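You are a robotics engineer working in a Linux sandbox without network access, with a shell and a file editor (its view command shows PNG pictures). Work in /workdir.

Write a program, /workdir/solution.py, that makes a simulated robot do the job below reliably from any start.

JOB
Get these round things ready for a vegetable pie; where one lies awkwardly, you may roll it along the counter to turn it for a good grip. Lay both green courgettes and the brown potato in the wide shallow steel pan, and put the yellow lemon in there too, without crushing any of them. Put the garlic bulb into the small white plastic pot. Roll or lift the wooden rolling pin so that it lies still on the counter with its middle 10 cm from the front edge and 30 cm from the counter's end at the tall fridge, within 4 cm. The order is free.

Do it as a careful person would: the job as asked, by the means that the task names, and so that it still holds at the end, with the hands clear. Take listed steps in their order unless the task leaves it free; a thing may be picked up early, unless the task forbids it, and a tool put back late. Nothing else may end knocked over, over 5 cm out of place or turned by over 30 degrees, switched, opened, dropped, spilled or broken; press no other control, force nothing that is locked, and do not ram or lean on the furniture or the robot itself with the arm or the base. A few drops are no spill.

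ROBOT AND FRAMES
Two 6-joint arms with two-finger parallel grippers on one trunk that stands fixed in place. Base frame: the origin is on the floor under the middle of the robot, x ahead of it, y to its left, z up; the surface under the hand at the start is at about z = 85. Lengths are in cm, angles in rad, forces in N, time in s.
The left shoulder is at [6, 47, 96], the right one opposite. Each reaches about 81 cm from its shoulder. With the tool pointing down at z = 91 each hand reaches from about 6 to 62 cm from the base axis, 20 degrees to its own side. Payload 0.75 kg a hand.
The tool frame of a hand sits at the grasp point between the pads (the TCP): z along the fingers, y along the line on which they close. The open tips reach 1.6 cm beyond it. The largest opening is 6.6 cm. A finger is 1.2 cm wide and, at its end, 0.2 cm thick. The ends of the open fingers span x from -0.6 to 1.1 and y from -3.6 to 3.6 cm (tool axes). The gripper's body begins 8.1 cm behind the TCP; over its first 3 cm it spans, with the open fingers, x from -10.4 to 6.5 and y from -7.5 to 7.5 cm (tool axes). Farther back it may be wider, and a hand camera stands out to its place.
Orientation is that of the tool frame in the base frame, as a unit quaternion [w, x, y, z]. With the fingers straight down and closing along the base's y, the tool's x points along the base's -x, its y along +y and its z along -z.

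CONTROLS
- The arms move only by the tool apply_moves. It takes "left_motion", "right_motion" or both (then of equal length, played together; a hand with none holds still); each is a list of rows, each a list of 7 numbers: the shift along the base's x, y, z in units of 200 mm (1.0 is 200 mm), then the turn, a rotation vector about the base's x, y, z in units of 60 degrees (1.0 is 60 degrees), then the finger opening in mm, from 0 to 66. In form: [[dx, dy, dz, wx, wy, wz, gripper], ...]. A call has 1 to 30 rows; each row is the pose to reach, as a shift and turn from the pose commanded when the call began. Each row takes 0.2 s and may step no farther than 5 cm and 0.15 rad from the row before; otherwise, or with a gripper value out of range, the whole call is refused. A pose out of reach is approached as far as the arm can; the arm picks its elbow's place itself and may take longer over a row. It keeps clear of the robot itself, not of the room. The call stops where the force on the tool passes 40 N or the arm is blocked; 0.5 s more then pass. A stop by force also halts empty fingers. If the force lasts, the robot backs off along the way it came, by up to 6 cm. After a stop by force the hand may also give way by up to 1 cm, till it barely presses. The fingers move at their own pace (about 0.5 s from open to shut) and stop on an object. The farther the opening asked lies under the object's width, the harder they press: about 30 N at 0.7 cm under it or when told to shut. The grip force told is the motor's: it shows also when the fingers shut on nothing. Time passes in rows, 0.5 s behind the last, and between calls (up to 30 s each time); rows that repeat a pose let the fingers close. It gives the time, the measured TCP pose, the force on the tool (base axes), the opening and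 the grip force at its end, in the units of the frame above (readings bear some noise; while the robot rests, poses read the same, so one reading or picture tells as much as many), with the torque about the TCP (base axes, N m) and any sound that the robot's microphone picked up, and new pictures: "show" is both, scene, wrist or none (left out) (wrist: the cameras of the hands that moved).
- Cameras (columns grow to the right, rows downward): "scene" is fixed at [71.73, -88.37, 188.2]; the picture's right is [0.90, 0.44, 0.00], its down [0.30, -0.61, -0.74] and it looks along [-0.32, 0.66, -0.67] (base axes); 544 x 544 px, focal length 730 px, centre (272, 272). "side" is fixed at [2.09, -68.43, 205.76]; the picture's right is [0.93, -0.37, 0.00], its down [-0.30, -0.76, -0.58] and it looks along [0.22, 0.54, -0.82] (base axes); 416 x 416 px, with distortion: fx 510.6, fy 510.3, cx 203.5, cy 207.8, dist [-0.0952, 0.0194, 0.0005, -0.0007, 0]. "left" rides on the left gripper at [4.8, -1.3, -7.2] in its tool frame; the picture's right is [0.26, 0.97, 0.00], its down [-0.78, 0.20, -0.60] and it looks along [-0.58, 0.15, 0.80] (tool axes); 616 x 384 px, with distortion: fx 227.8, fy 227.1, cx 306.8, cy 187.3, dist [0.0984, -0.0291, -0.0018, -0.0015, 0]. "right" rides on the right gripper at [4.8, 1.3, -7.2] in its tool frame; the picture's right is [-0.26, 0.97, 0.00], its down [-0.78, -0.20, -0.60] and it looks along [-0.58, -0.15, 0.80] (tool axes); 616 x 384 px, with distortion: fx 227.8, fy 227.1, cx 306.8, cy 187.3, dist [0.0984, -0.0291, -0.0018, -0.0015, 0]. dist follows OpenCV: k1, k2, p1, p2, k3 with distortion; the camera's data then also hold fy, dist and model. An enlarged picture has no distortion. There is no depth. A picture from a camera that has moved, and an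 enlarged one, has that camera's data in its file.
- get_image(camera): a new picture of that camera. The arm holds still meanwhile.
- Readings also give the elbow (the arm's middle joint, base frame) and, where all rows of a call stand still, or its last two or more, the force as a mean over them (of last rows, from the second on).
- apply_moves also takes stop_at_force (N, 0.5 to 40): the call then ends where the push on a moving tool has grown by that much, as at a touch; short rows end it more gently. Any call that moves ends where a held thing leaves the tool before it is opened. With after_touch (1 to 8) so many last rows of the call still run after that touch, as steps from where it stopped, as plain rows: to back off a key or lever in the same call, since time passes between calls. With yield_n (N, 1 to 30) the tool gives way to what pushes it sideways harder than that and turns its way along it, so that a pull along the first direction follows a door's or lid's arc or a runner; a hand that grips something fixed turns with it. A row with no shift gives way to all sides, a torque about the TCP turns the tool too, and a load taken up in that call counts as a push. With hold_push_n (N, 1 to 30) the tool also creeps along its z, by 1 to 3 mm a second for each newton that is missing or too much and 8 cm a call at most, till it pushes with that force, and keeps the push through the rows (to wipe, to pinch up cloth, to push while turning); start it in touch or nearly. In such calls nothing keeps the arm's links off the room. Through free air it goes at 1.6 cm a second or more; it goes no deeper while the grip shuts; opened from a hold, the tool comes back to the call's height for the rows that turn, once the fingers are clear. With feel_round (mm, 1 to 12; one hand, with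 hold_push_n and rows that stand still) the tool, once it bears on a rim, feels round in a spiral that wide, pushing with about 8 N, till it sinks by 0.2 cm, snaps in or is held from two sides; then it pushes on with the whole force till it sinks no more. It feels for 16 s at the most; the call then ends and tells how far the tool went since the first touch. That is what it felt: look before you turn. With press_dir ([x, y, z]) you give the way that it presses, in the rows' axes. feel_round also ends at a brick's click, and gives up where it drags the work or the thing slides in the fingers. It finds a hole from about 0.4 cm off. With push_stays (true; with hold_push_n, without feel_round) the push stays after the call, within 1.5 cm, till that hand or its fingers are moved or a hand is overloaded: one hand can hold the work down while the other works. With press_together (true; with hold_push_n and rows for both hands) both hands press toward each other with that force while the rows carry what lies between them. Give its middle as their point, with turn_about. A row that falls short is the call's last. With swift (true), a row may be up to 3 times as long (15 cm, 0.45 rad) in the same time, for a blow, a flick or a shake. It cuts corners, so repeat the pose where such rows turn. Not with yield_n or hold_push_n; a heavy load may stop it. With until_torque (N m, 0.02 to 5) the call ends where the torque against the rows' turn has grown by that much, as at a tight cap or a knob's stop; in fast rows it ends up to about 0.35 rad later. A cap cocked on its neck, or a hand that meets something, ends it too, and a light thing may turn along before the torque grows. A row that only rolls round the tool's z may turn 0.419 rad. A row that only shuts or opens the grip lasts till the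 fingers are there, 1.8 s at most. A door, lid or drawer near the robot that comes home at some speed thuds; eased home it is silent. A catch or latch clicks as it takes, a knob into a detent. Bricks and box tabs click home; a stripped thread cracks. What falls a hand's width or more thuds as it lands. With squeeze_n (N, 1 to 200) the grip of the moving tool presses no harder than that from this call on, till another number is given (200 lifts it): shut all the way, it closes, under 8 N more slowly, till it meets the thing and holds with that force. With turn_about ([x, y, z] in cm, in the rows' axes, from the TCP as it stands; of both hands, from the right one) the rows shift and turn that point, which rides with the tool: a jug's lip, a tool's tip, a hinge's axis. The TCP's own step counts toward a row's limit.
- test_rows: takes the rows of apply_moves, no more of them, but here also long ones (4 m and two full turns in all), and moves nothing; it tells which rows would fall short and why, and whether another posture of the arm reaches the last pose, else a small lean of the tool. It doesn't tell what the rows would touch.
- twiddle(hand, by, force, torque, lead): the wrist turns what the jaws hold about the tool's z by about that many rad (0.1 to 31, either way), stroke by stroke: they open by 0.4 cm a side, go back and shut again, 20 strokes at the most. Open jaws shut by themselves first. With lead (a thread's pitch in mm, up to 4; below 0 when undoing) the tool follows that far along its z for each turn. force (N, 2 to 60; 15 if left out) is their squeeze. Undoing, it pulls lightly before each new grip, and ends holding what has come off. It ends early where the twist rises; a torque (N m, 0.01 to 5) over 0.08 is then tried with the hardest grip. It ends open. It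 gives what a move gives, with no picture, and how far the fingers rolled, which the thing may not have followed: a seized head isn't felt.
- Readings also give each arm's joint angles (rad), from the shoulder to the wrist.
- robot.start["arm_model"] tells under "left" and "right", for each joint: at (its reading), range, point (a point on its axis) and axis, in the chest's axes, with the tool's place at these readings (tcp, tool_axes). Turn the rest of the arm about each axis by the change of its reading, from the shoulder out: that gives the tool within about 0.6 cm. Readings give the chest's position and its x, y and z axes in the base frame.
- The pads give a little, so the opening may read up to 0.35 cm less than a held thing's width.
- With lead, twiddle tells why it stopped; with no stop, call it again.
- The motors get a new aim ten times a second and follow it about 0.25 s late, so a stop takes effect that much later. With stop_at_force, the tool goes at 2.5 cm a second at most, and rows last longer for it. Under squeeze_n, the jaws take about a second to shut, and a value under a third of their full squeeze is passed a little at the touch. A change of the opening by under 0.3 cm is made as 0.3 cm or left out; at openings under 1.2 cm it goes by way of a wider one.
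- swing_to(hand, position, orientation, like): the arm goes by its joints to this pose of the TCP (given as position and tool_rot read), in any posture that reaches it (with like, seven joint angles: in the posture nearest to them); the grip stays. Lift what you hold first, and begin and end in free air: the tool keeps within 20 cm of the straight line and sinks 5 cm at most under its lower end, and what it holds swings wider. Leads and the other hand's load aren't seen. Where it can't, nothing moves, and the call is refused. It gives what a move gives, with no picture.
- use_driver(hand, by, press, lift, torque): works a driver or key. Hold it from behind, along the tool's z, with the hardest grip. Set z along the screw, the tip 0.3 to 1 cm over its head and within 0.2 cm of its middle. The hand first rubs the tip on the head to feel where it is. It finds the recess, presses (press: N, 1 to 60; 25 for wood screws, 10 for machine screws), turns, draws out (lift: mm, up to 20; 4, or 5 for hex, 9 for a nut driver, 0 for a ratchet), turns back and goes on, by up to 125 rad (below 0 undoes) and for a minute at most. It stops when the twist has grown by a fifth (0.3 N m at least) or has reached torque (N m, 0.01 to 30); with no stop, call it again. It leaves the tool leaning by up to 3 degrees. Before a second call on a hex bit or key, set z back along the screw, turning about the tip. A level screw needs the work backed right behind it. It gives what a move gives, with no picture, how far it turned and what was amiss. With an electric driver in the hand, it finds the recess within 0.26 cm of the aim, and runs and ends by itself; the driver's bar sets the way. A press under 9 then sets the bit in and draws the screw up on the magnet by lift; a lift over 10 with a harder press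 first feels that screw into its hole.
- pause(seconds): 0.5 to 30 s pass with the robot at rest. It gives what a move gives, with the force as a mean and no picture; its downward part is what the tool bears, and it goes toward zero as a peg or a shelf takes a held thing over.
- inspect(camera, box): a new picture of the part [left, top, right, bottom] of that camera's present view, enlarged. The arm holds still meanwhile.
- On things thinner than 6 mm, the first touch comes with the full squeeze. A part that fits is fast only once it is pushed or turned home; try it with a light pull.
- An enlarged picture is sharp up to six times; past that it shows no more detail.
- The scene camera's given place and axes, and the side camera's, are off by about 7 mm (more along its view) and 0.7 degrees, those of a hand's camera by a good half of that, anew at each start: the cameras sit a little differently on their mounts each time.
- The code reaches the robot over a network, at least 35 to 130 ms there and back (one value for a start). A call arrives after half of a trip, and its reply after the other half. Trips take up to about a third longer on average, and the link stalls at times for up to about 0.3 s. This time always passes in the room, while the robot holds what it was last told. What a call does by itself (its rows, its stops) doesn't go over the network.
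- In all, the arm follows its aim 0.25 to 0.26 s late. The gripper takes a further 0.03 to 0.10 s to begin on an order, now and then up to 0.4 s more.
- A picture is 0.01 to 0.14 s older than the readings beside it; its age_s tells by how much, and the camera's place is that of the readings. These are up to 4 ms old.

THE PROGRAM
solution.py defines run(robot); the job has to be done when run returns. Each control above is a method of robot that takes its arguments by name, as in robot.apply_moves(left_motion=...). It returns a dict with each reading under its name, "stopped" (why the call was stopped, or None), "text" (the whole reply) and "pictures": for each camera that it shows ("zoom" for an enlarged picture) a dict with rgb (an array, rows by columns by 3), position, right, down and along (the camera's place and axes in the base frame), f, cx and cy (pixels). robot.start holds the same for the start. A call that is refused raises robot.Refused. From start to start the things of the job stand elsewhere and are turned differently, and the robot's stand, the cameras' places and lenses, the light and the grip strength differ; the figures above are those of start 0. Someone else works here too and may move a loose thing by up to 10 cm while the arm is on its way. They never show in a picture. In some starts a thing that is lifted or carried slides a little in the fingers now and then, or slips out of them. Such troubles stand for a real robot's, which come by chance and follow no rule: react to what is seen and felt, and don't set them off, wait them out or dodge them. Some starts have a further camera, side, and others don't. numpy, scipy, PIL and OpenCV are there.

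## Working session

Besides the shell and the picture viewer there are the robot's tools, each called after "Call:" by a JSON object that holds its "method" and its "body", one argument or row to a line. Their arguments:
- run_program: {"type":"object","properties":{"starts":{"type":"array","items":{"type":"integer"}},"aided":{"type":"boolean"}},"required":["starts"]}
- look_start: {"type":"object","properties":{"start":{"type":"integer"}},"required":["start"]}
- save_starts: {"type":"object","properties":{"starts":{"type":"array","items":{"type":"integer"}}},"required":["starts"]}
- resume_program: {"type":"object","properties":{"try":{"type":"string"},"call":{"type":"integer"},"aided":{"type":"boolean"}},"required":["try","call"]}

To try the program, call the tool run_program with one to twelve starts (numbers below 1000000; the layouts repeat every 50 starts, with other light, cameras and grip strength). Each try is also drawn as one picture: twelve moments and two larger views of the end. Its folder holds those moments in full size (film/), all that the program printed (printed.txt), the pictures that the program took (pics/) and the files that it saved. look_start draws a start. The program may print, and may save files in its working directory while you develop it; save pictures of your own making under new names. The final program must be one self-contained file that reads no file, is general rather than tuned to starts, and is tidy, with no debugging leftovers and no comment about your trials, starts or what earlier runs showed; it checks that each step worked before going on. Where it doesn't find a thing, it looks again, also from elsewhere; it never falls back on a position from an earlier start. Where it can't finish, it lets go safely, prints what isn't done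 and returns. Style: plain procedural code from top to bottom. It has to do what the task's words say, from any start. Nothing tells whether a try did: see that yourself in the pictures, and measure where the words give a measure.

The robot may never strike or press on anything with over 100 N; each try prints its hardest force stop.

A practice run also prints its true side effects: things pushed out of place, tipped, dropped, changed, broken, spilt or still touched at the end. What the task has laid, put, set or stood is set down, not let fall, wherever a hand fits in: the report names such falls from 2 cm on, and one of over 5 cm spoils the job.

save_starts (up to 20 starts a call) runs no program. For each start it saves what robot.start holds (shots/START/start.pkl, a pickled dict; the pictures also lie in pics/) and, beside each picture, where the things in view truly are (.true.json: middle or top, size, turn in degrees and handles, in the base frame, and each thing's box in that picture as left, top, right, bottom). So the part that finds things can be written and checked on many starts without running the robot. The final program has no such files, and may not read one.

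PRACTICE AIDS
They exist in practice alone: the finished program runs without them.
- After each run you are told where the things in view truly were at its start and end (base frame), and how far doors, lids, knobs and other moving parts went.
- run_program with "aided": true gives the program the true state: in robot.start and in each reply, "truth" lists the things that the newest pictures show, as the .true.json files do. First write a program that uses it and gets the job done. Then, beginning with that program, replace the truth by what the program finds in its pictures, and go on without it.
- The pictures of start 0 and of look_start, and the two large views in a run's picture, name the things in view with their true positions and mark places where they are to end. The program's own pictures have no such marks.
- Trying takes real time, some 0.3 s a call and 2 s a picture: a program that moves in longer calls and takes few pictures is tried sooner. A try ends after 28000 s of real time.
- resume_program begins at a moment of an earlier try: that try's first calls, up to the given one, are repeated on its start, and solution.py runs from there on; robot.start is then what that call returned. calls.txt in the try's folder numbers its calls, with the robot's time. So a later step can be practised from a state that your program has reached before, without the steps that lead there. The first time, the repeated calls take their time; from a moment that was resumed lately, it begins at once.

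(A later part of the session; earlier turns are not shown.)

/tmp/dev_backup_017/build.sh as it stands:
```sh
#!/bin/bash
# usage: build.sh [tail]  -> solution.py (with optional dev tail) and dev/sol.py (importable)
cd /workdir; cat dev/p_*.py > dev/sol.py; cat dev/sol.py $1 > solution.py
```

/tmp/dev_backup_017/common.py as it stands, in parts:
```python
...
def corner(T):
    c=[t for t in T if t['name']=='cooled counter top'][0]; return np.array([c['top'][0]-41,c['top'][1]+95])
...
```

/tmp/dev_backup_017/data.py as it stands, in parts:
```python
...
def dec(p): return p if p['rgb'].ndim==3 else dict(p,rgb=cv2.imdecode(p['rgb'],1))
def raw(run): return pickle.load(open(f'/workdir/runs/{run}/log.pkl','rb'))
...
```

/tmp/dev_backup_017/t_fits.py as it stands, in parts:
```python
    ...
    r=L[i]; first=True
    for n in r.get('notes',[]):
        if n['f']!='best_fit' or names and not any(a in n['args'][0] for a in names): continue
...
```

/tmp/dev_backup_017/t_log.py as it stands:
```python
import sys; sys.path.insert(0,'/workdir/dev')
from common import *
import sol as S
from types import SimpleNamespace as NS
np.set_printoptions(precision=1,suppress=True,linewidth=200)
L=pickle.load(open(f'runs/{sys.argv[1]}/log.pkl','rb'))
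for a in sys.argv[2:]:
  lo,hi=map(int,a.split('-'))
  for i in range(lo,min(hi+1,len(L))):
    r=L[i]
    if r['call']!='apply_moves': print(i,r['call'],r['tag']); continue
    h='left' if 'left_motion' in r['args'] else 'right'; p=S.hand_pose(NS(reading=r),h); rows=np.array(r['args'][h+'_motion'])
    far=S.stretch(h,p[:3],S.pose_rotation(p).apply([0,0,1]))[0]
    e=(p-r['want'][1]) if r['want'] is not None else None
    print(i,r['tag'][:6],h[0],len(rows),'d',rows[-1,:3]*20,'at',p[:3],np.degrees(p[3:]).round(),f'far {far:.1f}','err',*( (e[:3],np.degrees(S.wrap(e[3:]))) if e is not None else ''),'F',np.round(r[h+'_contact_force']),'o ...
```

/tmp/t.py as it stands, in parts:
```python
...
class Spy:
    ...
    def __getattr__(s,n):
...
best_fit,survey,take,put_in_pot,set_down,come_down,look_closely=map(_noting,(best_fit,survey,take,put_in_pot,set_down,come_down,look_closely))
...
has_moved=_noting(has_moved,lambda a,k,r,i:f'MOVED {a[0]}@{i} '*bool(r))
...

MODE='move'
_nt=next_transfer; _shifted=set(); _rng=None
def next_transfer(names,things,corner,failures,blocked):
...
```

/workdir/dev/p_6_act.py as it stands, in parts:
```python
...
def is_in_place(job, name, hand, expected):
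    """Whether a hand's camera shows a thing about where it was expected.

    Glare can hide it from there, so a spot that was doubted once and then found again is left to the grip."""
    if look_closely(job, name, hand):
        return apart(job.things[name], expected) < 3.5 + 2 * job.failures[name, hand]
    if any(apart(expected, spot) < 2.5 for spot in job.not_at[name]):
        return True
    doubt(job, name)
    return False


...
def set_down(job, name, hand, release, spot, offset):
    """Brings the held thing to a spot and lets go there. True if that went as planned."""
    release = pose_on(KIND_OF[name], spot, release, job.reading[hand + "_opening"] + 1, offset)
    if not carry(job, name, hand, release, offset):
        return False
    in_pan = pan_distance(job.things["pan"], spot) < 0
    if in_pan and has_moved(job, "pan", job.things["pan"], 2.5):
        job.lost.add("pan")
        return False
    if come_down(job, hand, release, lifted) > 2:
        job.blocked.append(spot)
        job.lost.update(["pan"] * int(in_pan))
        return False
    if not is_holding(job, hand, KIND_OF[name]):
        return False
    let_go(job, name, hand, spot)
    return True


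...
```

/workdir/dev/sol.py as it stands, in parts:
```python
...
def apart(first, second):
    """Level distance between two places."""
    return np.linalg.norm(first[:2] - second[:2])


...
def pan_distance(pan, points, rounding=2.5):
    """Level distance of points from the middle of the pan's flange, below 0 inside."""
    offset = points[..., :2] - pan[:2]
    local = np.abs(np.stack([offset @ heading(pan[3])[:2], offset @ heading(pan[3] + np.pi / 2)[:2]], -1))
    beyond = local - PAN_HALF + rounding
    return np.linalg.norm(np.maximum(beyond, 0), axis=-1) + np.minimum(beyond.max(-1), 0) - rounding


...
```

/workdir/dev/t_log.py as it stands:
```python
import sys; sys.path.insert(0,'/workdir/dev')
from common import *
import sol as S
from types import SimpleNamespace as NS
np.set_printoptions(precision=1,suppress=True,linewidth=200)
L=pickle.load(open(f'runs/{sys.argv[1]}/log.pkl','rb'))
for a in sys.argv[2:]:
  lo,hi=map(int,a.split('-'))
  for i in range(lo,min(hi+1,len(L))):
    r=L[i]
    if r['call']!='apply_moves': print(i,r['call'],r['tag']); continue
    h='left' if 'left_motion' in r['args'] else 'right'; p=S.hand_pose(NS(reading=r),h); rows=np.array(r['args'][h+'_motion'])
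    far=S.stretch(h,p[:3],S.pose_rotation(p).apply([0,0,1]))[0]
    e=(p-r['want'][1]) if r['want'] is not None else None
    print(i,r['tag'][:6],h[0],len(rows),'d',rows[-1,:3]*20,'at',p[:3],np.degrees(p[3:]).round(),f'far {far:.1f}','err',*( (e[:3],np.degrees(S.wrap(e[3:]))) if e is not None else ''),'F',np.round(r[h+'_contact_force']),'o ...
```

Call:
{"method": "run_program", "body": {
  "starts": [313,315,316,317,318,319],
  "aided": true
}}

```text
start 313: the program ran to its end; ended at 492 s after 259 calls; force stops 0; side effects: none; picture: runs/020_start313/film.png
truly, at the start (base frame, cm): courgette middle [50.8, -35.0, 87.1], turned 4.0 degrees; wide steel pan middle [59.7, -13.9, 88.2], turned -4.0 degrees; courgette middle [48.9, 13.5, 87.1], turned 171.0 degrees; unpeeled potato middle [28.9, 13.1, 87.4], turned 69.0 degrees; garlic middle [38.3, 26.8, 87.1], turned 76.0 degrees; deli pot middle [66.1, 14.9, 88.1], turned 176.0 degrees; lemon middle [42.7, -47.1, 87.6], turned -102.0 degrees; rolling pin middle [29.1, -27.2, 87.6], turned -89.0 degrees; cooled counter top top [66.0, -45.0, 85.0], turned -90.0 degrees
truly, at the end (base frame, cm): courgette middle [62.4, -19.0, 87.5], turned 11.0 degrees; wide steel pan middle [59.7, -13.9, 88.2], turned -4.0 degrees; courgette middle [61.7, -12.2, 87.1], turned 13.0 degrees; unpeeled potato middle [53.8, -7.6, 87.8], turned 39.0 degrees; garlic middle [66.0, 15.0, 87.6], turned 90.0 degrees; deli pot middle [65.8, 15.6, 88.1], turned 175.0 degrees; lemon middle [49.7, -16.9, 88.0], turned 173.0 degrees; rolling pin middle [34.2, 18.8, 87.5], turned -87.0 degrees; cooled counter top top [66.0, -45.0, 85.0], turned -90.0 degrees
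truly, parts that move: top cold drawer slides from 0 (shut) to 460 (open) mm: 0 at the start, 0 to 0 on the way, 0 at the end
PAN@31 SEARCH garlic@36 lem:r [pan -5,-1]MOVED pan@68 ASIDE@81 sec:r FAIL@81 PAN@88 sec:r pot:r gar:l [fir -4,-2]OFF@159 fir:l FAIL@159 fir:l fir:r rol:r [rol 2,-3]MOVED rolling pin@233 rol:l FAIL@233 rol:l All is in place.

start 315: the program ran to its end; ended at 389 s after 186 calls; force stops 1, the hardest at 40 N; side effects: none; picture: runs/020_start315/film.png
truly, at the start (base frame, cm): courgette middle [40.3, -27.9, 87.1], turned -93.0 degrees; wide steel pan middle [58.4, 3.4, 88.2], turned 9.0 degrees; courgette middle [54.5, 25.5, 87.1], turned -179.0 degrees; unpeeled potato middle [29.0, 32.8, 87.4], turned 101.0 degrees; garlic middle [44.7, 40.0, 87.1], turned -14.0 degrees; deli pot middle [54.4, 42.3, 88.1], turned 37.0 degrees; lemon middle [30.4, -43.5, 87.6], turned -142.0 degrees; rolling pin middle [33.0, 0.6, 87.6], turned -90.0 degrees; cooled counter top top [66.0, -35.0, 85.0], turned -90.0 degrees
truly, at the end (base frame, cm): courgette middle [56.1, -1.1, 87.5], turned -157.0 degrees; wide steel pan middle [58.1, 3.8, 88.2], turned 8.0 degrees; courgette middle [61.6, 7.6, 87.5], turned 160.0 degrees; unpeeled potato middle [48.7, 8.2, 87.8], turned -103.0 degrees; garlic middle [54.2, 41.8, 87.5], turned -36.0 degrees; deli pot middle [54.1, 41.8, 88.1], turned 32.0 degrees; lemon middle [54.1, 4.3, 88.0], turned -90.0 degrees; rolling pin middle [35.0, 29.3, 87.6], turned -90.0 degrees; cooled counter top top [66.0, -35.0, 85.0], turned -90.0 degrees
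truly, parts that move: top cold drawer slides from 0 (shut) to 460 (open) mm: 0 at the start, 0 to 0 on the way, 0 at the end
PAN@30 [gar 4,-2]OFF@31 gar:l FAIL@31 gar:l [pot 5,2]OFF@53 pot:l FAIL@53 pot:l sec:r [fir 3,-4]OFF@104 fir:l FAIL@104 fir:l STOP 152 stopped in row 4 (right hand):; lem:r [rol 4,2]OFF@158 rol:l FAIL@158 rol:l All is in place.

start 316: the program ran to its end; ended at 582 s after 279 calls; force stops 0; side effects: none; picture: runs/020_start316/film.png
truly, at the start (base frame, cm): courgette middle [51.8, -28.3, 87.1], turned 12.0 degrees; wide steel pan middle [60.5, -7.2, 88.2], turned 0.0 degrees; courgette middle [49.2, 14.0, 87.1], turned -173.0 degrees; unpeeled potato middle [30.9, 34.6, 87.4], turned -147.0 degrees; garlic middle [42.4, 36.5, 87.1], turned 128.0 degrees; deli pot middle [54.4, 29.8, 88.1], turned 169.0 degrees; lemon middle [42.6, -39.2, 87.6], turned -169.0 degrees; rolling pin middle [33.0, -1.8, 87.6], turned -90.0 degrees; cooled counter top top [66.0, -35.0, 85.0], turned -90.0 degrees
truly, at the end (base frame, cm): courgette middle [60.2, -9.4, 87.1], turned 55.0 degrees; wide steel pan middle [60.5, -7.3, 88.2], turned -1.0 degrees; courgette middle [53.2, -8.9, 87.5], turned 58.0 degrees; unpeeled potato middle [65.5, -12.1, 87.8], turned -173.0 degrees; garlic middle [53.8, 28.9, 87.5], turned 92.0 degrees; deli pot middle [54.0, 28.7, 88.1], turned 164.0 degrees; lemon middle [51.3, -0.4, 87.9], turned 168.0 degrees; rolling pin middle [35.3, 30.6, 87.6], turned -94.0 degrees; cooled counter top top [66.0, -35.0, 85.0], turned -90.0 degrees
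truly, parts that move: top cold drawer slides from 0 (shut) to 460 (open) mm: 0 at the start, 0 to 0 on the way, 0 at the end
PAN@30 [pot 9,1]MOVED pot@40 gar:l [lem -3,-5]OFF@56 lem:r FAIL@56 [pan -2,4]MOVED pan@68 ASIDE@81 lem:r FAIL@81 PAN@88 fir:r [rol 1,8]MOVED rolling pin@116 rol:l FAIL@116 rol:r sec:l sec:r lem:r pot:l [pot -5,7]OFF@230 pot:l FAIL@230 pot:r rol:l All is in place.

start 317: the program ran to its end; ended at 449 s after 223 calls; force stops 0; side effects: none; picture: runs/020_start317/film.png
truly, at the start (base frame, cm): courgette middle [57.1, -22.6, 87.1], turned -53.0 degrees; wide steel pan middle [57.9, 9.5, 88.2], turned -169.0 degrees; courgette middle [48.0, 32.9, 87.1], turned 0.0 degrees; unpeeled potato middle [31.0, 41.6, 87.4], turned 174.0 degrees; garlic middle [41.2, 44.8, 87.1], turned -78.0 degrees; deli pot middle [60.4, 43.5, 88.1], turned 138.0 degrees; lemon middle [42.3, -22.6, 87.6], turned -81.0 degrees; rolling pin middle [33.0, 9.9, 87.6], turned -90.0 degrees; cooled counter top top [66.0, -45.0, 85.0], turned -90.0 degrees; mince portion middle [61.0, -53.0, 88.9], turned -174.0 degrees; mince portion middle [61.0, -63.0, 88.9], turned 67.0 degrees; burger bun middle [73.7, 35.6, 87.1]
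truly, at the end (base frame, cm): courgette middle [65.7, 12.4, 87.1], turned 118.0 degrees; wide steel pan middle [59.8, 11.2, 88.2], turned -167.0 degrees; courgette middle [57.7, 10.6, 87.5], turned -59.0 degrees; unpeeled potato middle [49.2, 13.1, 87.8], turned -156.0 degrees; garlic middle [60.6, 43.3, 87.4], turned -141.0 degrees; deli pot middle [60.7, 43.2, 88.1], turned 137.0 degrees; lemon middle [52.0, 4.6, 87.9], turned 160.0 degrees; rolling pin middle [34.0, 20.4, 87.6], turned -95.0 degrees; cooled counter top top [66.0, -45.0, 85.0], turned -90.0 degrees
PAN@30 [gar 2,-5]OFF@31 gar:l FAIL@31 [pot -4,-0]MOVED pot@43 gar:l [pot -2,-3]pot:l sec:l [pan 4,-0]lem:r lem:l [fir 5,2]OFF@149 fir:r FAIL@149 fir:r fir:l rol:l All is in place.

start 318: the program ran to its end; ended at 477 s after 241 calls; force stops 0; side effects: none; picture: runs/020_start318/film.png
truly, at the start (base frame, cm): courgette middle [58.6, -11.4, 87.1], turned -125.0 degrees; wide steel pan middle [61.3, 15.2, 88.2], turned 10.0 degrees; courgette middle [47.8, 37.9, 87.1], turned -7.0 degrees; unpeeled potato middle [34.1, 46.2, 87.4], turned 175.0 degrees; garlic middle [44.2, 48.9, 87.1], turned 107.0 degrees; deli pot middle [59.9, 50.5, 88.1], turned -19.0 degrees; lemon middle [29.4, -12.3, 87.6], turned 72.0 degrees; rolling pin middle [28.9, 18.0, 87.6], turned -84.0 degrees; cooled counter top top [66.0, -40.0, 85.0], turned -90.0 degrees; mince portion middle [61.0, -48.0, 88.9], turned -174.0 degrees; mince portion middle [61.0, -58.0, 88.9], turned 67.0 degrees
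truly, at the end (base frame, cm): courgette middle [68.0, 15.6, 87.5], turned -61.0 degrees; wide steel pan middle [61.3, 15.2, 88.2], turned 10.0 degrees; courgette middle [59.8, 15.1, 87.5], turned -63.0 degrees; unpeeled potato middle [50.8, 17.3, 87.8], turned -160.0 degrees; garlic middle [59.9, 51.2, 87.4], turned 73.0 degrees; deli pot middle [60.2, 51.2, 88.1], turned -22.0 degrees; lemon middle [57.0, 8.1, 88.0], turned 155.0 degrees; rolling pin middle [34.4, 24.7, 87.5], turned -87.0 degrees; cooled counter top top [66.0, -40.0, 85.0], turned -90.0 degrees
truly, parts that move: top cold drawer slides from 0 (shut) to 460 (open) mm: 0 at the start, 0 to 0 on the way, 0 at the end
PAN@30 [pot -1,-5]MOVED pot@40 gar:l [pan -7,-3]MOVED pan@64 ASIDE@76 pot:l FAIL@76 PAN@83 [pot 3,-2]pot:l [sec -3,3]MOVED second courgette@107 sec:l FAIL@107 sec:l [lem 2,-5]OFF@135 lem:l FAIL@135 lem:l fir:r [fir 6,-7]OFF@187 fir:r FAIL@187 fir:l [rol 5,3]OFF@215 rol:l FAIL@215 rol:l All is in place.

start 319: the program ran to its end; ended at 446 s after 217 calls; force stops 1, the hardest at 40 N; side effects: none; picture: runs/020_start319/film.png
truly, at the start (base frame, cm): courgette middle [40.3, -47.3, 87.1], turned -114.0 degrees; wide steel pan middle [55.0, -15.3, 88.2], turned -97.0 degrees; courgette middle [43.0, 9.8, 87.1], turned 0.0 degrees; unpeeled potato middle [26.3, 22.2, 87.4], turned -33.0 degrees; garlic middle [35.9, 26.5, 87.1], turned 80.0 degrees; deli pot middle [49.0, 21.3, 88.1], turned -16.0 degrees; lemon middle [28.1, -54.9, 87.6], turned -162.0 degrees; rolling pin middle [27.0, -15.7, 87.6], turned -95.0 degrees; cooled counter top top [61.0, -40.0, 85.0], turned -90.0 degrees
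truly, at the end (base frame, cm): courgette middle [55.3, -15.7, 87.5], turned 177.0 degrees; wide steel pan middle [55.0, -15.3, 88.2], turned -97.0 degrees; courgette middle [56.0, -6.1, 87.1], turned 12.0 degrees; unpeeled potato middle [59.7, -22.7, 87.8], turned 41.0 degrees; garlic middle [48.6, 21.1, 87.4], turned 106.0 degrees; deli pot middle [49.0, 21.3, 88.1], turned -16.0 degrees; lemon middle [49.8, -22.8, 87.9], turned -150.0 degrees; rolling pin middle [30.1, 26.0, 87.5], turned -90.0 degrees; cooled counter top top [61.0, -40.0, 85.0], turned -90.0 degrees
truly, parts that move: top cold drawer slides from 0 (shut) to 460 (open) mm: 0 at the start, 0 to 0 on the way, 0 at the end
PAN@30 SEARCH potato@32 [gar 4,9]OFF@33 gar:l FAIL@33 OFF@36 gar:l FAIL@36 lem:r fir:r OFF@84 gar:l FAIL@84 OFF@87 gar:l FAIL@87 [sec 9,-4]OFF@90 sec:l FAIL@90 sec:r pot:l pot:r OFF@162 gar:r FAIL@162 gar:l [rol -2,-4]MOVED rolling pin@187 rol:l FAIL@187 STOP 200 stopped in row 4 (left hand): ; rol:l All is in place.
```

```bash
cd /workdir/dev && export OMP_NUM_THREADS=1; python t_fits.py 020_start319 30-170 garlic | cut -c1-170 | head -30; cp a.jpg b.jpg; python t_fits.py 020_start317 100-150 pan | cut -c1-170 | head
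```

```text
103 scene pan 0.74 [57.68  9.61 91.5   0.19] was [57.67  9.82 91.5   0.19] true [array([57.9 ,  9.5 , 91.5 , -2.95])]
124 scene pan 0.66 [59.77 10.42 91.5   0.22] was [61.66  9.39 91.5   0.19] true [array([59.8 , 11.2 , 91.5 , -2.91])]
135 scene pan 0.78 [59.53 11.43 91.5   0.23] was [59.77 10.42 91.5   0.22] true [array([59.8 , 11.2 , 91.5 , -2.91])]
148 scene pan 0.73 [59.54 11.53 91.5   0.23] was [59.77 10.42 91.5   0.22] true [array([59.8 , 11.2 , 91.5 , -2.91])]Traceback (most recent call last):
  File "/workdir/dev/t_fits.py", line 8, in <module>
    name=n['args'][0]; kind=S.KIND_OF[name]; sc,sp=n['result']; cam=list(r['pictures'])[0]
                                                                    ~~~~~~~~~~~~~~~~~~~^^^
IndexError: list index out of range
```

View /workdir/dev/b.jpg

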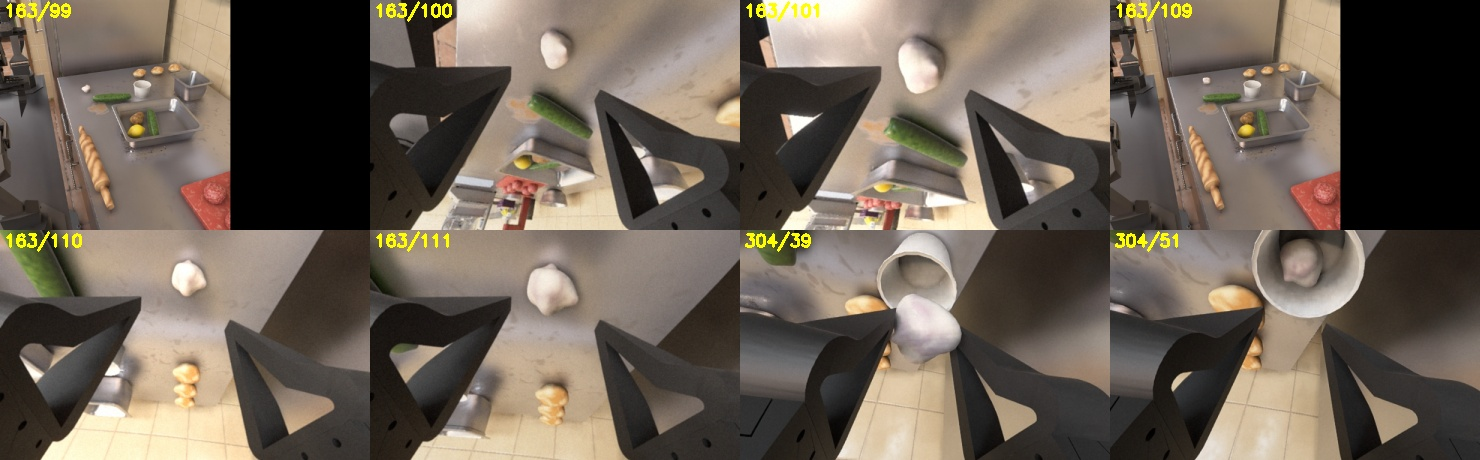

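```bash
cd /workdir/dev && export OMP_NUM_THREADS=1; python - <<'E'
s=open('t_fits.py').read()
s=s.replace("""name=n['args'][0]; kind""","""j=i
        if not L[i]['pictures']: j=max(j for j in range(i) if 'scene' in L[j]['pictures'])
        r=L[j]; name=n['args'][0]; kind""").replace("for n in r.get('notes',[]):","for n in L[i].get('notes',[]):")
open('t_fits.py','w').write(s)
E
python t_fits.py 020_start319 30-170 garlic | cut -c1-130 | head -30; cd ..; python dev/t_log.py 020_start317 112-134 | cut -c1-170
```

```text
32 scene garlic 0.81 [28.62 15.41 87.1   0.  ] was None true [array([35.9, 26.5, 87.1,  1.4])]
33 left garlic 0.93 [36.28 26.53 87.1   0.  ] was [33.05 24.25 87.1  -0.05] true [array([35.9, 26.5, 87.1,  1.4])]
35 scene garlic 0.84 [28.62 15.4  87.1   0.  ] was [36.28 26.53 87.1   0.  ] true [array([35.9, 26.5, 87.1,  1.4])]
36 left garlic 0.88 [36.51 26.22 87.1   0.  ] was [28.62 15.4  87.1   0.  ] true [array([35.9, 26.5, 87.1,  1.4])]
38 scene garlic 0.84 [28.62 15.38 87.1  -0.  ] was [36.51 26.22 87.1   0.  ] true [array([35.9, 26.5, 87.1,  1.4])]
60 scene garlic 0.96 [28.62 15.41 87.1  -0.  ] was [28.62 15.38 87.1  -0.  ] true [array([35.9, 26.5, 87.1,  1.4])]
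83 scene garlic 0.99 [28.61 15.47 87.1  -0.  ] was [28.62 15.41 87.1  -0.  ] true [array([35.9, 26.5, 87.1,  1.4])]
84 left garlic 0.76 [36.54 26.24 87.1   0.  ] was [28.61 15.47 87.1  -0.  ] true [array([35.9, 26.5, 87.1,  1.4])]
86 scene garlic 0.87 [28.6  15.49 87.1   0.  ] was [36.54 26.24 87.1   0.  ] true [array([35.9, 26.5, 87.1,  1.4])]
87 left garlic 0.76 [36.54 26.24 87.1  -0.  ] was [28.6  15.49 87.1   0.  ] true [array([35.9, 26.5, 87.1,  1.4])]
89 scene garlic 0.87 [28.62 15.44 87.1   0.  ] was [36.54 26.24 87.1  -0.  ] true [array([35.9, 26.5, 87.1,  1.4])]
92 scene garlic 0.99 [28.6  15.49 87.1  -0.  ] was [28.62 15.44 87.1   0.  ] true [array([35.9, 26.5, 87.1,  1.4])]
117 scene garlic 0.99 [28.6  15.46 87.1   0.  ] was [28.6  15.49 87.1  -0.  ] true [array([35.9, 26.5, 87.1,  1.4])]
137 scene garlic 0.44 [39.43  9.85 87.1  -0.  ] was [28.6  15.46 87.1   0.  ] true [array([35.9, 26.5, 87.1,  1.4])]
161 scene garlic 0.44 [38.74 12.06 87.1   0.  ] was [28.6  15.46 87.1   0.  ] true [array([35.9, 26.5, 87.1,  1.4])]
162 right garlic 0.85 [36.42 25.93 87.1  -0.  ] was [28.6  15.46 87.1   0.  ] true [array([35.9, 26.5, 87.1,  1.4])]
164 scene garlic 0.50 [36.5  26.04 87.1  -0.  ] was [36.42 25.93 87.1  -0.  ] true [array([35.9, 26.5, 87.1,  1.4])]
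165 left garlic 1.01 [36.17 26.27 87.1  -0.  ] was [36.42 25.93 87.1  -0.  ] true [array([35.9, 26.5, 87.1,  1.4])]
166 left garlic 0.98 [36.14 26.22 87.1  -0.  ] was [36.17 26.27 87.1  -0.  ] true [array([35.9, 26.5, 87.1,  1.4])]
112  r 2 d [ 0.7  0.9 -4.1] at [39.2 -5.9 96. ] [-29.  -1.  -1.] far 56.8 err [-0.3 -0.4  0. ] [ 0.6 -1.1 -0.9] F [2. 2. 6.] op 4.84 12.5  
113  r 2 d [ 0.6  0.8 -1.7] at [39.7 -5.1 94.2] [-30.   0.  -0.] far 56.7 err [-0.1  0.  -0. ] [ 0.2  0.3 -0.1] F [2. 3. 6.] op 4.84 12.8  
114  r 4 d [ 0.5  0.4 -2.5] at [40.  -4.9 91.5] [-30.  -0.   0.] far 56.4 err [-0.1 -0.2 -0.2] [-0.2 -0.3  0.3] F [-7. -8.  2.] op 4.84 12.5  
115  r 2 d [ 0.3  0.5 -1.6] at [40.3 -4.4 90.2] [-30.   0.  -0.] far 56.5 err [-0.   0.   0.3] [-0.   0.1 -0.1] F [-2. -2.  8.] op 4.8 12.5  
116  r 2 d [ 0.2  0.1 -1.8] at [40.5 -4.  88.9] [-30.   1.  -0.] far 56.4 err [0.  0.3 0.4] [ 0.1  0.7 -0. ] F [-11. -10.   7.] op 4.8 15.6  
117  r 2 d [ 0.1 -0.1 -1.6] at [40.5 -3.9 88.1] [-30.   1.  -0.] far 56.3 err [-0.1  0.3  0.8] [ 0.1  0.7 -0. ] F [-14. -13.  12.] op 4.76 14.9  
118  r 3 d [0. 0. 0.] at [40.6 -4.  87.2] [-30.   0.   0.] far 56.4 err F [-2.  1.  7.] op 6.56 0.2  
119  r 2 d [-0.1 -0.1  1.2] at [40.5 -4.3 87.2] [-30.  -1.   0.] far 56.3 err [ 0.  -0.2 -1.2] [ 0.  -0.7  0. ] F [-4. -5. -1.] op 6.56 0.0  
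120  r 4 d [-0.2 -0.   2.8] at [40.2 -4.8 87.9] [-30.  -3.   0.] far 56.6 err [-0.1 -0.5 -2.2] [-0.2 -2.7  0.4] F [ 1.  2. -8.] op 6.56 0.0  
121  r 4 d [-0.6 -0.8  4.4] at [39.8 -5.3 92.5] [-30.  -2.   0.] far 57.0 err F [ 0.  3. -8.] op 6.56 0.1  
122  r 2 d [-0.5 -0.6  2.8] at [39.4 -5.9 95.4] [-30.  -2.   0.] far 57.2 err F [ 1.  0. -8.] op 6.56 0.0  
123  r 22 d [-32.6 -20.6  14. ] at [  7.  -25.9 112.1] [90.  0.  0.] far 41.8 err [0.  0.1 0.1] [-0.2  0.   0. ] F [ 0. 12.  7.] op 6.56 0.1  
124 get_image 
125  l 14 d [ 28.9 -28.1 -11.7] at [35.5 -1.6 99.8] [-33.   1. -22.] far 55.2 err [-0.5  0.7 -0.3] [-0.4  0.7  0.4] F [-11.  18.  -4.] op 6.6 0.1  
126  l 7 d [ 3.5 -3.2 -7.7] at [39.1 -4.6 92.1] [-33.  -0. -22.] far 56.5 err [ 0.1  0.2 -0. ] [ 0.4 -0.2  0.1] F [-12.  20.  -1.] op 6.6 0.0  
127  l 4 d [ 0.8 -0.5 -1.8] at [39.8 -5.  90.3] [-33.   0. -22.] far 56.8 err [-0.1  0.1  0. ] [0.3 0.  0.1] F [-13.  21.  -0.] op 6.6 0.0  
128  l 2 d [ 0.6 -0.4 -1.5] at [40.4 -5.4 88.7] [-34.   0. -22.] far 57.0 err [-0.1  0.  -0.2] [-0.2  0.2 -0. ] F [-13.  21.   0.] op 6.6 0.1  
129  l 2 d [ 0.5 -0.3 -1. ] at [40.9 -5.7 87.6] [-34.  -0. -22.] far 57.3 err [ 0.1 -0.   0. ] [ 0.  -0.2 -0.1] F [-14.  21.  -1.] op 6.6 0.1  
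130  l 3 d [0. 0. 0.] at [41.  -5.9 87.7] [-34.  -0. -22.] far 57.4 err F [-8. 12.  1.] op 4.68 13.4  
131  l 11 d [-1.5  2.5 13. ] at [40.  -3.6 97.5] [-33.   1. -20.] far 58.5 err F [ 1. -1. -9.] op 4.68 13.3  
132  l 2 d [-0.2  0.3  1. ] at [39.8 -3.3 98.5] [-33.   1. -20.] far 58.6 err F [  1.  -3. -10.] op 4.68 13.4  
133  l 22 d [ 7.4  8.  -1.5] at [ 46.8   4.6 100.5] [-22.  -7. -22.] far 55.9 err [-4.3 -1.6  0.5] [-4.9  3.2 -0.2] F [0. 0. 6.] op 4.68 13.6  
134  l 9 d [ 3.9  2.2 -0.5] at [ 50.8   6.8 100. ] [-17. -10. -22.] far 56.6 err [-0.3  0.6 -0. ] [0.1 0.3 0.1] F [ 2. -2.  5.] op 4.68 13.1  
```

View /workdir/dev/a.jpg

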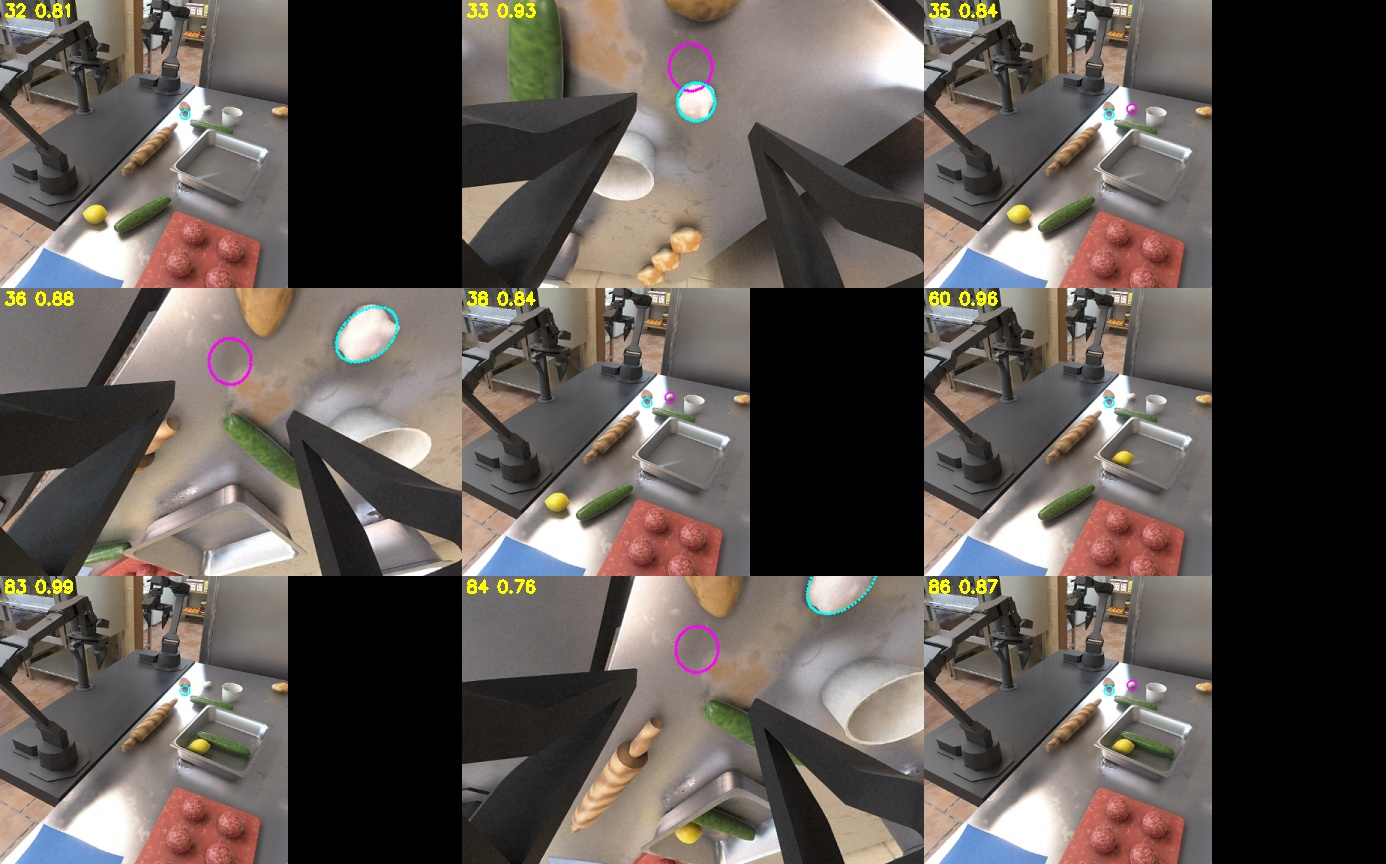

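```bash
cd /workdir/dev && cat > ed.py <<'E'
def sub(f,a,b):
    s=open(f).read(); assert s.count(a)==1,(f,a,s.count(a)); open(f,'w').write(s.replace(a,b))
E
python - <<'E'
from ed import sub
sub('p_6_act.py','''        return apart(job.things[name], expected) < 3.5 + 2 * job.failures[name, hand]
''','''        near = apart(job.things[name], expected) < 3.5 + 2 * job.failures[name, hand]
        job.not_at[name] += [] if near else 2 * [expected]
        return near
''')
sub('p_6_act.py','''    in_pan = pan_distance(job.things["pan"], spot) < 0
    if in_pan and has_moved(job, "pan", job.things["pan"], 2.5):
        job.lost.add("pan")
        return False
    if come_down(job, hand, release, lifted) > 2:
        job.blocked.append(spot)
        job.lost.update(["pan"] * int(in_pan))
        return False
''','''    if has_moved(job, "pan", job.things["pan"], 2.5):
        job.lost.add("pan")
        return False
    if come_down(job, hand, release, lifted) > 2:
        job.blocked.append(spot)
        job.lost.add("pan")
        return False
''')
s=open('tail_stress.py').read().replace("MODE='move'\n","MODE='slip'\n")
s+='''
_carry=carry; _dropped=set()
def carry(job,name,hand,*a,**k):
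    R=job.robot
    if MODE=='slip' and name not in _dropped and _rng.random()<.4:
        _dropped.add(name); which=[int(_rng.integers(2))]
        def am(**kw):
            rows=np.array(kw[hand+'_motion'])
            if len(rows)>4:
                which[0]-=1
                if which[0]==-1:
                    n=int(_rng.integers(3,len(rows))); rows=np.vstack([rows[:n],rows[n-1],rows[n-1],rows[n-1],rows[n-1]]); rows[n-1:n+2,6]=66
                    print(f'[drop {name[:3]}@{len(R.log)}]',end=''); r=Spy.__getattr__(R,'apply_moves')(**{hand+'_motion':rows.tolist()},show='none'); return dict(r,stopped='left the tool')
            return Spy.__getattr__(R,'apply_moves')(**kw)
        R.apply_moves=am
    try: return _carry(job,name,hand,*a,**k)
    finally: R.__dict__.pop('apply_moves',None)
'''
open('tail_stress.py','w').write(s)
E
cat tail_log.py tail_stress.py > /tmp/t.py; ./build.sh /tmp/t.py
```

```text
(no output)
```

Call:
{"method": "run_program", "body": {
  "starts": [350,351,352,353,354,355],
  "aided": true
}}

```text
start 350: the program ran to its end; ended at 380 s after 212 calls; force stops 0; side effects: none; picture: runs/021_start350/film.png
truly, at the start (base frame, cm): courgette middle [46.2, -14.9, 87.1], turned -159.0 degrees; wide steel pan middle [52.5, 8.1, 88.2], turned -174.0 degrees; courgette middle [43.0, 31.4, 87.1], turned 0.0 degrees; unpeeled potato middle [35.8, 41.1, 87.4], turned 18.0 degrees; garlic middle [29.1, 48.8, 87.1], turned -93.0 degrees; deli pot middle [59.4, 30.6, 88.1], turned -86.0 degrees; lemon middle [37.2, -31.2, 87.6], turned -159.0 degrees; rolling pin middle [23.6, 5.0, 87.6], turned 86.0 degrees; cooled counter top top [61.0, -40.0, 85.0], turned -90.0 degrees; mince portion middle [56.0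, -48.0, 88.9], turned -174.0 degrees; mince portion middle [56.0, -58.0, 88.9], turned 67.0 degrees; mince portion middle [56.0, -68.0, 88.9], turned 56.0 degrees; prep board middle [61.0, -58.0, 85.9], turned -88.0 degrees; mince portion middle [66.0, -48.0, 88.9], turned 175.0 degrees
truly, at the end (base frame, cm): courgette middle [60.2, 8.4, 87.1], turned -66.0 degrees; wide steel pan middle [52.5, 8.1, 88.2], turned -174.0 degrees; courgette middle [51.4, 8.2, 87.5], turned -63.0 degrees; unpeeled potato middle [42.7, 11.7, 87.8], turned 20.0 degrees; garlic middle [60.2, 30.6, 87.5], turned -64.0 degrees; deli pot middle [59.3, 30.5, 88.1], turned -85.0 degrees; lemon middle [46.2, 1.8, 88.0], turned -110.0 degrees; rolling pin middle [31.1, 24.5, 87.5], turned 88.0 degrees; cooled counter top top [61.0, -40.0, 85.0], turned -90.0 degrees
PAN@30 gar:l pot:l sec:l [drop lem@107]SHORT 119; lem:r [drop fir@135]fir:r FAIL@136 fir:r fir:l rol:l All is in place.

start 351: the program ran to its end; ended at 487 s after 235 calls; force stops 0; side effects: rolling pin on the floor; picture: runs/021_start351/film.png
truly, at the start (base frame, cm): courgette middle [55.0, -40.1, 87.1], turned 2.0 degrees; wide steel pan middle [60.9, -12.0, 88.2], turned 100.0 degrees; courgette middle [46.0, 10.8, 87.1], turned -178.0 degrees; unpeeled potato middle [29.1, 27.2, 87.4], turned -76.0 degrees; garlic middle [46.5, 31.7, 87.1], turned 51.0 degrees; deli pot middle [67.0, 17.7, 88.1], turned -19.0 degrees; lemon middle [30.5, -34.3, 87.6], turned -76.0 degrees; rolling pin middle [31.1, -7.7, 87.6], turned 89.0 degrees; cooled counter top top [66.0, -45.0, 85.0], turned -90.0 degrees
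truly, at the end (base frame, cm): courgette middle [61.6, -19.8, 87.5], turned 14.0 degrees; wide steel pan middle [60.9, -11.8, 88.2], turned 100.0 degrees; courgette middle [60.2, -3.8, 86.9], turned 27.0 degrees; unpeeled potato middle [64.0, -10.4, 87.8], turned -126.0 degrees; garlic middle [66.9, 17.1, 87.4], turned 29.0 degrees; deli pot middle [66.5, 17.4, 88.1], turned -19.0 degrees; lemon middle [55.1, -14.5, 87.9], turned -166.0 degrees; rolling pin middle [104.3, -28.2, 2.6], turned 80.0 degrees; cooled counter top top [66.0, -45.0, 85.0], turned -90.0 degrees
truly, parts that move: top cold drawer slides from 0 (shut) to 460 (open) mm: 0 at the start, 0 to 0 on the way, 0 at the end
PAN@30 lem:r fir:r gar:l sec:l [drop sec@130]sec:r FAIL@130 SEARCH rolling pin@142 sec:r SEARCH rolling pin@177 pot:l SEARCH rolling pin@207 pot:r rol:l FAIL@232 Not found: rolling pin
Not in place: rolling pin

start 352: the program ran to its end; ended at 671 s after 283 calls; force stops 0; side effects: rolling pin is still touched; lemon was dropped, not set down; lemon was let fall 14 cm into its place; picture: runs/021_start352/film.png
truly, at the start (base frame, cm): courgette middle [43.1, -43.9, 87.1], turned -95.0 degrees; wide steel pan middle [55.0, -8.3, 88.2], turned -9.0 degrees; courgette middle [42.4, 16.1, 87.1], turned -174.0 degrees; unpeeled potato middle [26.3, 14.6, 87.4], turned 22.0 degrees; garlic middle [46.4, 32.6, 87.1], turned -85.0 degrees; deli pot middle [62.0, 25.2, 88.1], turned -47.0 degrees; lemon middle [32.2, -39.8, 87.6], turned -13.0 degrees; rolling pin middle [27.7, -13.6, 87.6], turned 93.0 degrees; cooled counter top top [61.0, -40.0, 85.0], turned -90.0 degrees; mince portion middle [56.0, -48.0, 88.9], turned -174.0 degrees
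truly, at the end (base frame, cm): courgette middle [62.0, -10.8, 87.5], turned -111.0 degrees; wide steel pan middle [55.2, -8.4, 88.2], turned -9.0 degrees; courgette middle [51.9, -3.4, 87.1], turned 141.0 degrees; unpeeled potato middle [51.5, -15.3, 87.8], turned 96.0 degrees; garlic middle [46.4, 32.6, 87.1], turned -85.0 degrees; deli pot middle [62.0, 25.2, 88.1], turned -47.0 degrees; lemon middle [35.7, -15.2, 87.6], turned 79.0 degrees; rolling pin middle [9.6, -14.2, 85.8], turned 91.0 degrees; cooled counter top top [61.0, -40.0, 85.0], turned -90.0 degrees
truly, parts that move: top cold drawer slides from 0 (shut) to 460 (open) mm: 0 at the start, 0 to 0 on the way, 0 at the end
PAN@30 SEARCH pot@40 SEARCH garlic@50 [drop lem@59]lem:r FAIL@59 SEARCH rolling pin@71 SEARCH pot@81 SEARCH garlic@91 fir:r SEARCH rolling pin@125 SEARCH pot@135 SEARCH garlic@145 pot:r SEARCH rolling pin@178 [drop sec@186]sec:l FAIL@187 sec:l lem:l FAIL@217 lem:l FAIL@226 lem:l FAIL@235 lem:l FAIL@245 lem:l FAIL@254 lem:r FAIL@259 lem:l FAIL@268 lem:l FAIL@276 gar:l FAIL@280 Not found: rolling pin, garlic
Not in place: lemon, garlic, rolling pin

start 353: the program ran to its end; ended at 440 s after 218 calls; force stops 0; side effects: none; picture: runs/021_start353/film.png
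truly, at the start (base frame, cm): courgette middle [51.1, -12.4, 87.1], turned 62.0 degrees; wide steel pan middle [47.3, 15.9, 88.2], turned -88.0 degrees; courgette middle [48.9, 40.3, 87.1], turned -12.0 degrees; unpeeled potato middle [26.9, 53.8, 87.4], turned -50.0 degrees; garlic middle [38.5, 47.1, 87.1], turned -80.0 degrees; deli pot middle [57.7, 54.6, 88.1], turned -28.0 degrees; lemon middle [36.4, -22.0, 87.6], turned -179.0 degrees; rolling pin middle [24.4, 22.5, 87.6], turned -89.0 degrees; cooled counter top top [61.0, -35.0, 85.0], turned -90.0 degrees; mince portion middle [56.0, -43.0, 88.9], turned -174.0 degrees; mince portion middle [56.0, -53.0, 88.9], turned 67.0 degrees; mince portion middle [56.0, -63.0, 88.9], turned 56.0 degrees; wiping cloth middle [35.2, -75.1, 85.0], its own corners [[21.3, -64.4, 85.1], [24.2, -88.2, 85.1], [48.2, -85.5, 85.1], [45.4, -61.8, 85.1]], 100% lying open; prep board middle [61.0, -53.0, 85.9], turned -88.0 degrees; burger bun middle [68.7, 45.6, 87.1]
truly, at the end (base frame, cm): courgette middle [47.5, 21.6, 87.1], turned -159.0 degrees; wide steel pan middle [48.0, 13.8, 88.2], turned -86.0 degrees; courgette middle [47.8, 13.8, 87.5], turned 8.0 degrees; unpeeled potato middle [50.9, 8.6, 87.6], turned 142.0 degrees; garlic middle [57.6, 55.2, 87.5], turned -5.0 degrees; deli pot middle [57.4, 54.9, 88.1], turned -27.0 degrees; lemon middle [43.7, 4.2, 87.9], turned -87.0 degrees; rolling pin middle [29.9, 31.7, 87.6], turned -87.0 degrees; cooled counter top top [61.0, -35.0, 85.0], turned -90.0 degrees
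truly, parts that move: top cold drawer slides from 0 (shut) to 460 (open) mm: 0 at the start, 0 to 0 on the way, 0 at the end
PAN@30 [drop gar@37]gar:l FAIL@38 gar:l [drop sec@71]sec:l [drop pot@94]pot:l FAIL@94 SEARCH potato@98 pot:l [drop lem@127]lem:r FAIL@127 lem:r [drop fir@163]fir:r FAIL@163 fir:l rol:l All is in place.

start 354: the program ran to its end; ended at 527 s after 271 calls; force stops 0; side effects: none; picture: runs/021_start354/film.png
truly, at the start (base frame, cm): courgette middle [57.6, -10.7, 87.1], turned 171.0 degrees; wide steel pan middle [61.4, 10.5, 88.2], turned 3.0 degrees; courgette middle [63.4, 32.4, 87.1], turned 162.0 degrees; unpeeled potato middle [39.7, 49.5, 87.4], turned 83.0 degrees; garlic middle [47.8, 43.4, 87.1], turned -115.0 degrees; deli pot middle [67.8, 48.0, 88.1], turned -81.0 degrees; lemon middle [41.1, -14.5, 87.6], turned 101.0 degrees; rolling pin middle [38.0, 14.6, 87.6], turned -90.0 degrees; cooled counter top top [71.0, -40.0, 85.0], turned -90.0 degrees; mince portion middle [66.0, -48.0, 88.9], turned -174.0 degrees
truly, at the end (base frame, cm): courgette middle [61.9, 7.6, 86.9], turned 166.0 degrees; wide steel pan middle [61.4, 10.5, 88.2], turned 3.0 degrees; courgette middle [64.5, 15.1, 86.9], turned 150.0 degrees; unpeeled potato middle [51.4, 15.6, 87.8], turned 11.0 degrees; garlic middle [68.8, 49.0, 87.5], turned -70.0 degrees; deli pot middle [67.6, 48.5, 88.1], turned -86.0 degrees; lemon middle [53.9, 2.4, 88.1], turned 88.0 degrees; rolling pin middle [39.6, 24.3, 87.5], turned -85.0 degrees; cooled counter top top [71.0, -40.0, 85.0], turned -90.0 degrees
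truly, parts that move: top cold drawer slides from 0 (shut) to 460 (open) mm: 0 at the start, 0 to 0 on the way, 0 at the end
PAN@30 [drop gar@38]gar:l FAIL@39 SEARCH garlic@44 gar:l pot:l [drop sec@100]sec:l FAIL@100 sec:l lem:r [drop lem@156]lem:l [drop fir@183]fir:r FAIL@183 fir:r fir:l [drop rol@243]rol:l FAIL@244 rol:l All is in place.

start 355: the program ran to its end; ended at 464 s after 245 calls; force stops 0; side effects: courgette was dropped, not set down; courgette was let fall 13 cm into its place; picture: runs/021_start355/film.png
truly, at the start (base frame, cm): courgette middle [57.5, -31.5, 87.1], turned -139.0 degrees; wide steel pan middle [55.5, -2.5, 88.2], turned -79.0 degrees; courgette middle [45.3, 22.1, 87.1], turned 178.0 degrees; unpeeled potato middle [30.3, 24.5, 87.4], turned -75.0 degrees; garlic middle [30.4, 36.3, 87.1], turned -175.0 degrees; deli pot middle [51.2, 40.6, 88.1], turned 51.0 degrees; lemon middle [36.0, -40.9, 87.6], turned -147.0 degrees; rolling pin middle [28.9, -3.0, 87.6], turned -90.0 degrees; cooled counter top top [66.0, -45.0, 85.0], turned -90.0 degrees
truly, at the end (base frame, cm): courgette middle [56.7, -14.2, 87.1], turned -165.0 degrees; wide steel pan middle [55.5, -2.7, 88.2], turned -78.0 degrees; courgette middle [54.3, 5.5, 87.1], turned 173.0 degrees; unpeeled potato middle [59.2, -3.2, 87.6], turned 47.0 degrees; garlic middle [53.2, 40.1, 86.9], turned 5.0 degrees; deli pot middle [51.8, 39.8, 88.1], turned 65.0 degrees; lemon middle [49.6, -6.1, 87.9], turned -168.0 degrees; rolling pin middle [34.9, 19.2, 87.6], turned -101.0 degrees; cooled counter top top [66.0, -45.0, 85.0], turned -90.0 degrees
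truly, parts that move: top cold drawer slides from 0 (shut) to 460 (open) mm: 0 at the start, 0 to 0 on the way, 0 at the end
PAN@30 SEARCH garlic@32 [drop gar@40]gar:l FAIL@40 gar:l lem:r [drop pot@98]pot:l FAIL@98 [drop fir@110]fir:r FAIL@110 sec:l [drop rol@144]rol:r FAIL@145 rol:r pot:l pot:r rol:l All is in place.
```

```bash
cd /workdir/dev && export OMP_NUM_THREADS=1; python t_fits.py 021_start352 26-52 | cut -c1-150 | head -32; python - <<'E'
from data import *
L=raw('021_start352'); print(L[0]['cal']); 
for i,r in enumerate(L[:60]):
    for n in r.get('notes',[]):
        if n['f']=='survey': print(i,n['corner'],corner(L[0]['truth']))
i=[i for i,r in enumerate(L) if r['call']=='get_image'][0]
cv2.imwrite('b.jpg',cv2.resize(dec(L[i]['pictures']['scene'])['rgb'][...,::-1],None,fx=1.6,fy=1.6,interpolation=cv2.INTER_CUBIC))
E
```

```text
26 scene pan 0.74 [54.65 -7.78 91.5   2.99] was None true [array([55.  , -8.3 , 91.5 , -0.16])]
30 scene rolling pin 0.74 [ 27.57 -13.39  87.6    1.62] was None true [array([ 27.7 , -13.6 ,  87.6 ,   1.62])]
30 scene first courgette 0.90 [ 42.82 -43.29  87.1    1.49] was None true [array([ 43.1 , -43.9 ,  87.1 ,  -1.66]), array([42.4 , 16.1 , 87.1 , -3.04]
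30 scene second courgette 0.79 [41.96 16.03 87.1   0.11] was None true [array([ 43.1 , -43.9 ,  87.1 ,  -1.66]), array([42.4 , 16.1 , 87.1 , -3.04])]
30 scene lemon 0.91 [ 32.11 -39.14  87.6    3.15] was None true [array([ 32.2 , -39.8 ,  87.6 ,  -0.23])]
30 scene pot 0.39 [37.01 15.81 91.1  -0.  ] was None true [array([62.  , 25.2 , 91.1 , -0.82])]
31 left pot 0.00 None was None true [array([62.  , 25.2 , 91.1 , -0.82])]
32 left pot 0.00 None was None true [array([62.  , 25.2 , 91.1 , -0.82])]
33 left pot 0.46 [73.97 12.39 91.1  -0.  ] was None true [array([62.  , 25.2 , 91.1 , -0.82])]
34 left pot 0.44 [64.57 -3.02 91.5   0.  ] was None true [array([62.  , 25.2 , 91.1 , -0.82])]
36 right pot 0.49 [ 73.15 -17.07  91.1    0.  ] was None true [array([62.  , 25.2 , 91.1 , -0.82])]
37 right pot 0.28 [ 74.2  -56.45  91.1    0.  ] was None true [array([62.  , 25.2 , 91.1 , -0.82])]
38 right pot 0.32 [ 43.43 -13.1   91.5   -0.  ] was None true [array([62.  , 25.2 , 91.1 , -0.82])]
39 right pot 0.38 [ 73.9  -14.65  91.1   -0.  ] was None true [array([62.  , 25.2 , 91.1 , -0.82])]
40 scene potato 0.92 [26.05 14.71 87.4   0.35] was None true [array([26.3 , 14.6 , 87.4 ,  0.38])]
40 scene garlic 0.39 [36.56 11.96 87.1  -0.  ] was None true [array([46.4 , 32.6 , 87.1 , -1.48])]
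41 left garlic 0.00 None was None true [array([46.4 , 32.6 , 87.1 , -1.48])]
42 left garlic 0.00 None was None true [array([46.4 , 32.6 , 87.1 , -1.48])]
43 left garlic 0.40 [70.21 13.86 87.1   0.  ] was None true [array([46.4 , 32.6 , 87.1 , -1.48])]
44 left garlic 0.53 [70.15 -3.57 87.5   0.  ] was None true [array([46.4 , 32.6 , 87.1 , -1.48])]
46 right garlic 0.22 [ 34.51 -64.84  87.1   -0.  ] was None true [array([46.4 , 32.6 , 87.1 , -1.48])]
47 right garlic 0.20 [ 70.48 -39.48  87.1   -0.  ] was None true [array([46.4 , 32.6 , 87.1 , -1.48])]
48 right garlic 0.18 [39.57  3.7  87.1  -0.  ] was None true [array([46.4 , 32.6 , 87.1 , -1.48])]
49 right garlic 0.35 [58.02 18.41 87.1  -0.  ] was None true [array([46.4 , 32.6 , 87.1 , -1.48])]
51 right lemon 0.99 [ 33.12 -39.96  87.6    2.93] was [ 32.11 -39.14  87.6    3.15] true [array([ 32.2 , -39.8 ,  87.6 ,  -0.23])]
((array([ 0.15, -0.11, -0.18]), array([ 0., -0.,  0.])), {'left': array([-0.16, -0.23, -0.11]), 'right': array([ 0.24, -0.06,  0.24])})
50 [20.2 19.  85.   0. ] [20. 55.]
```

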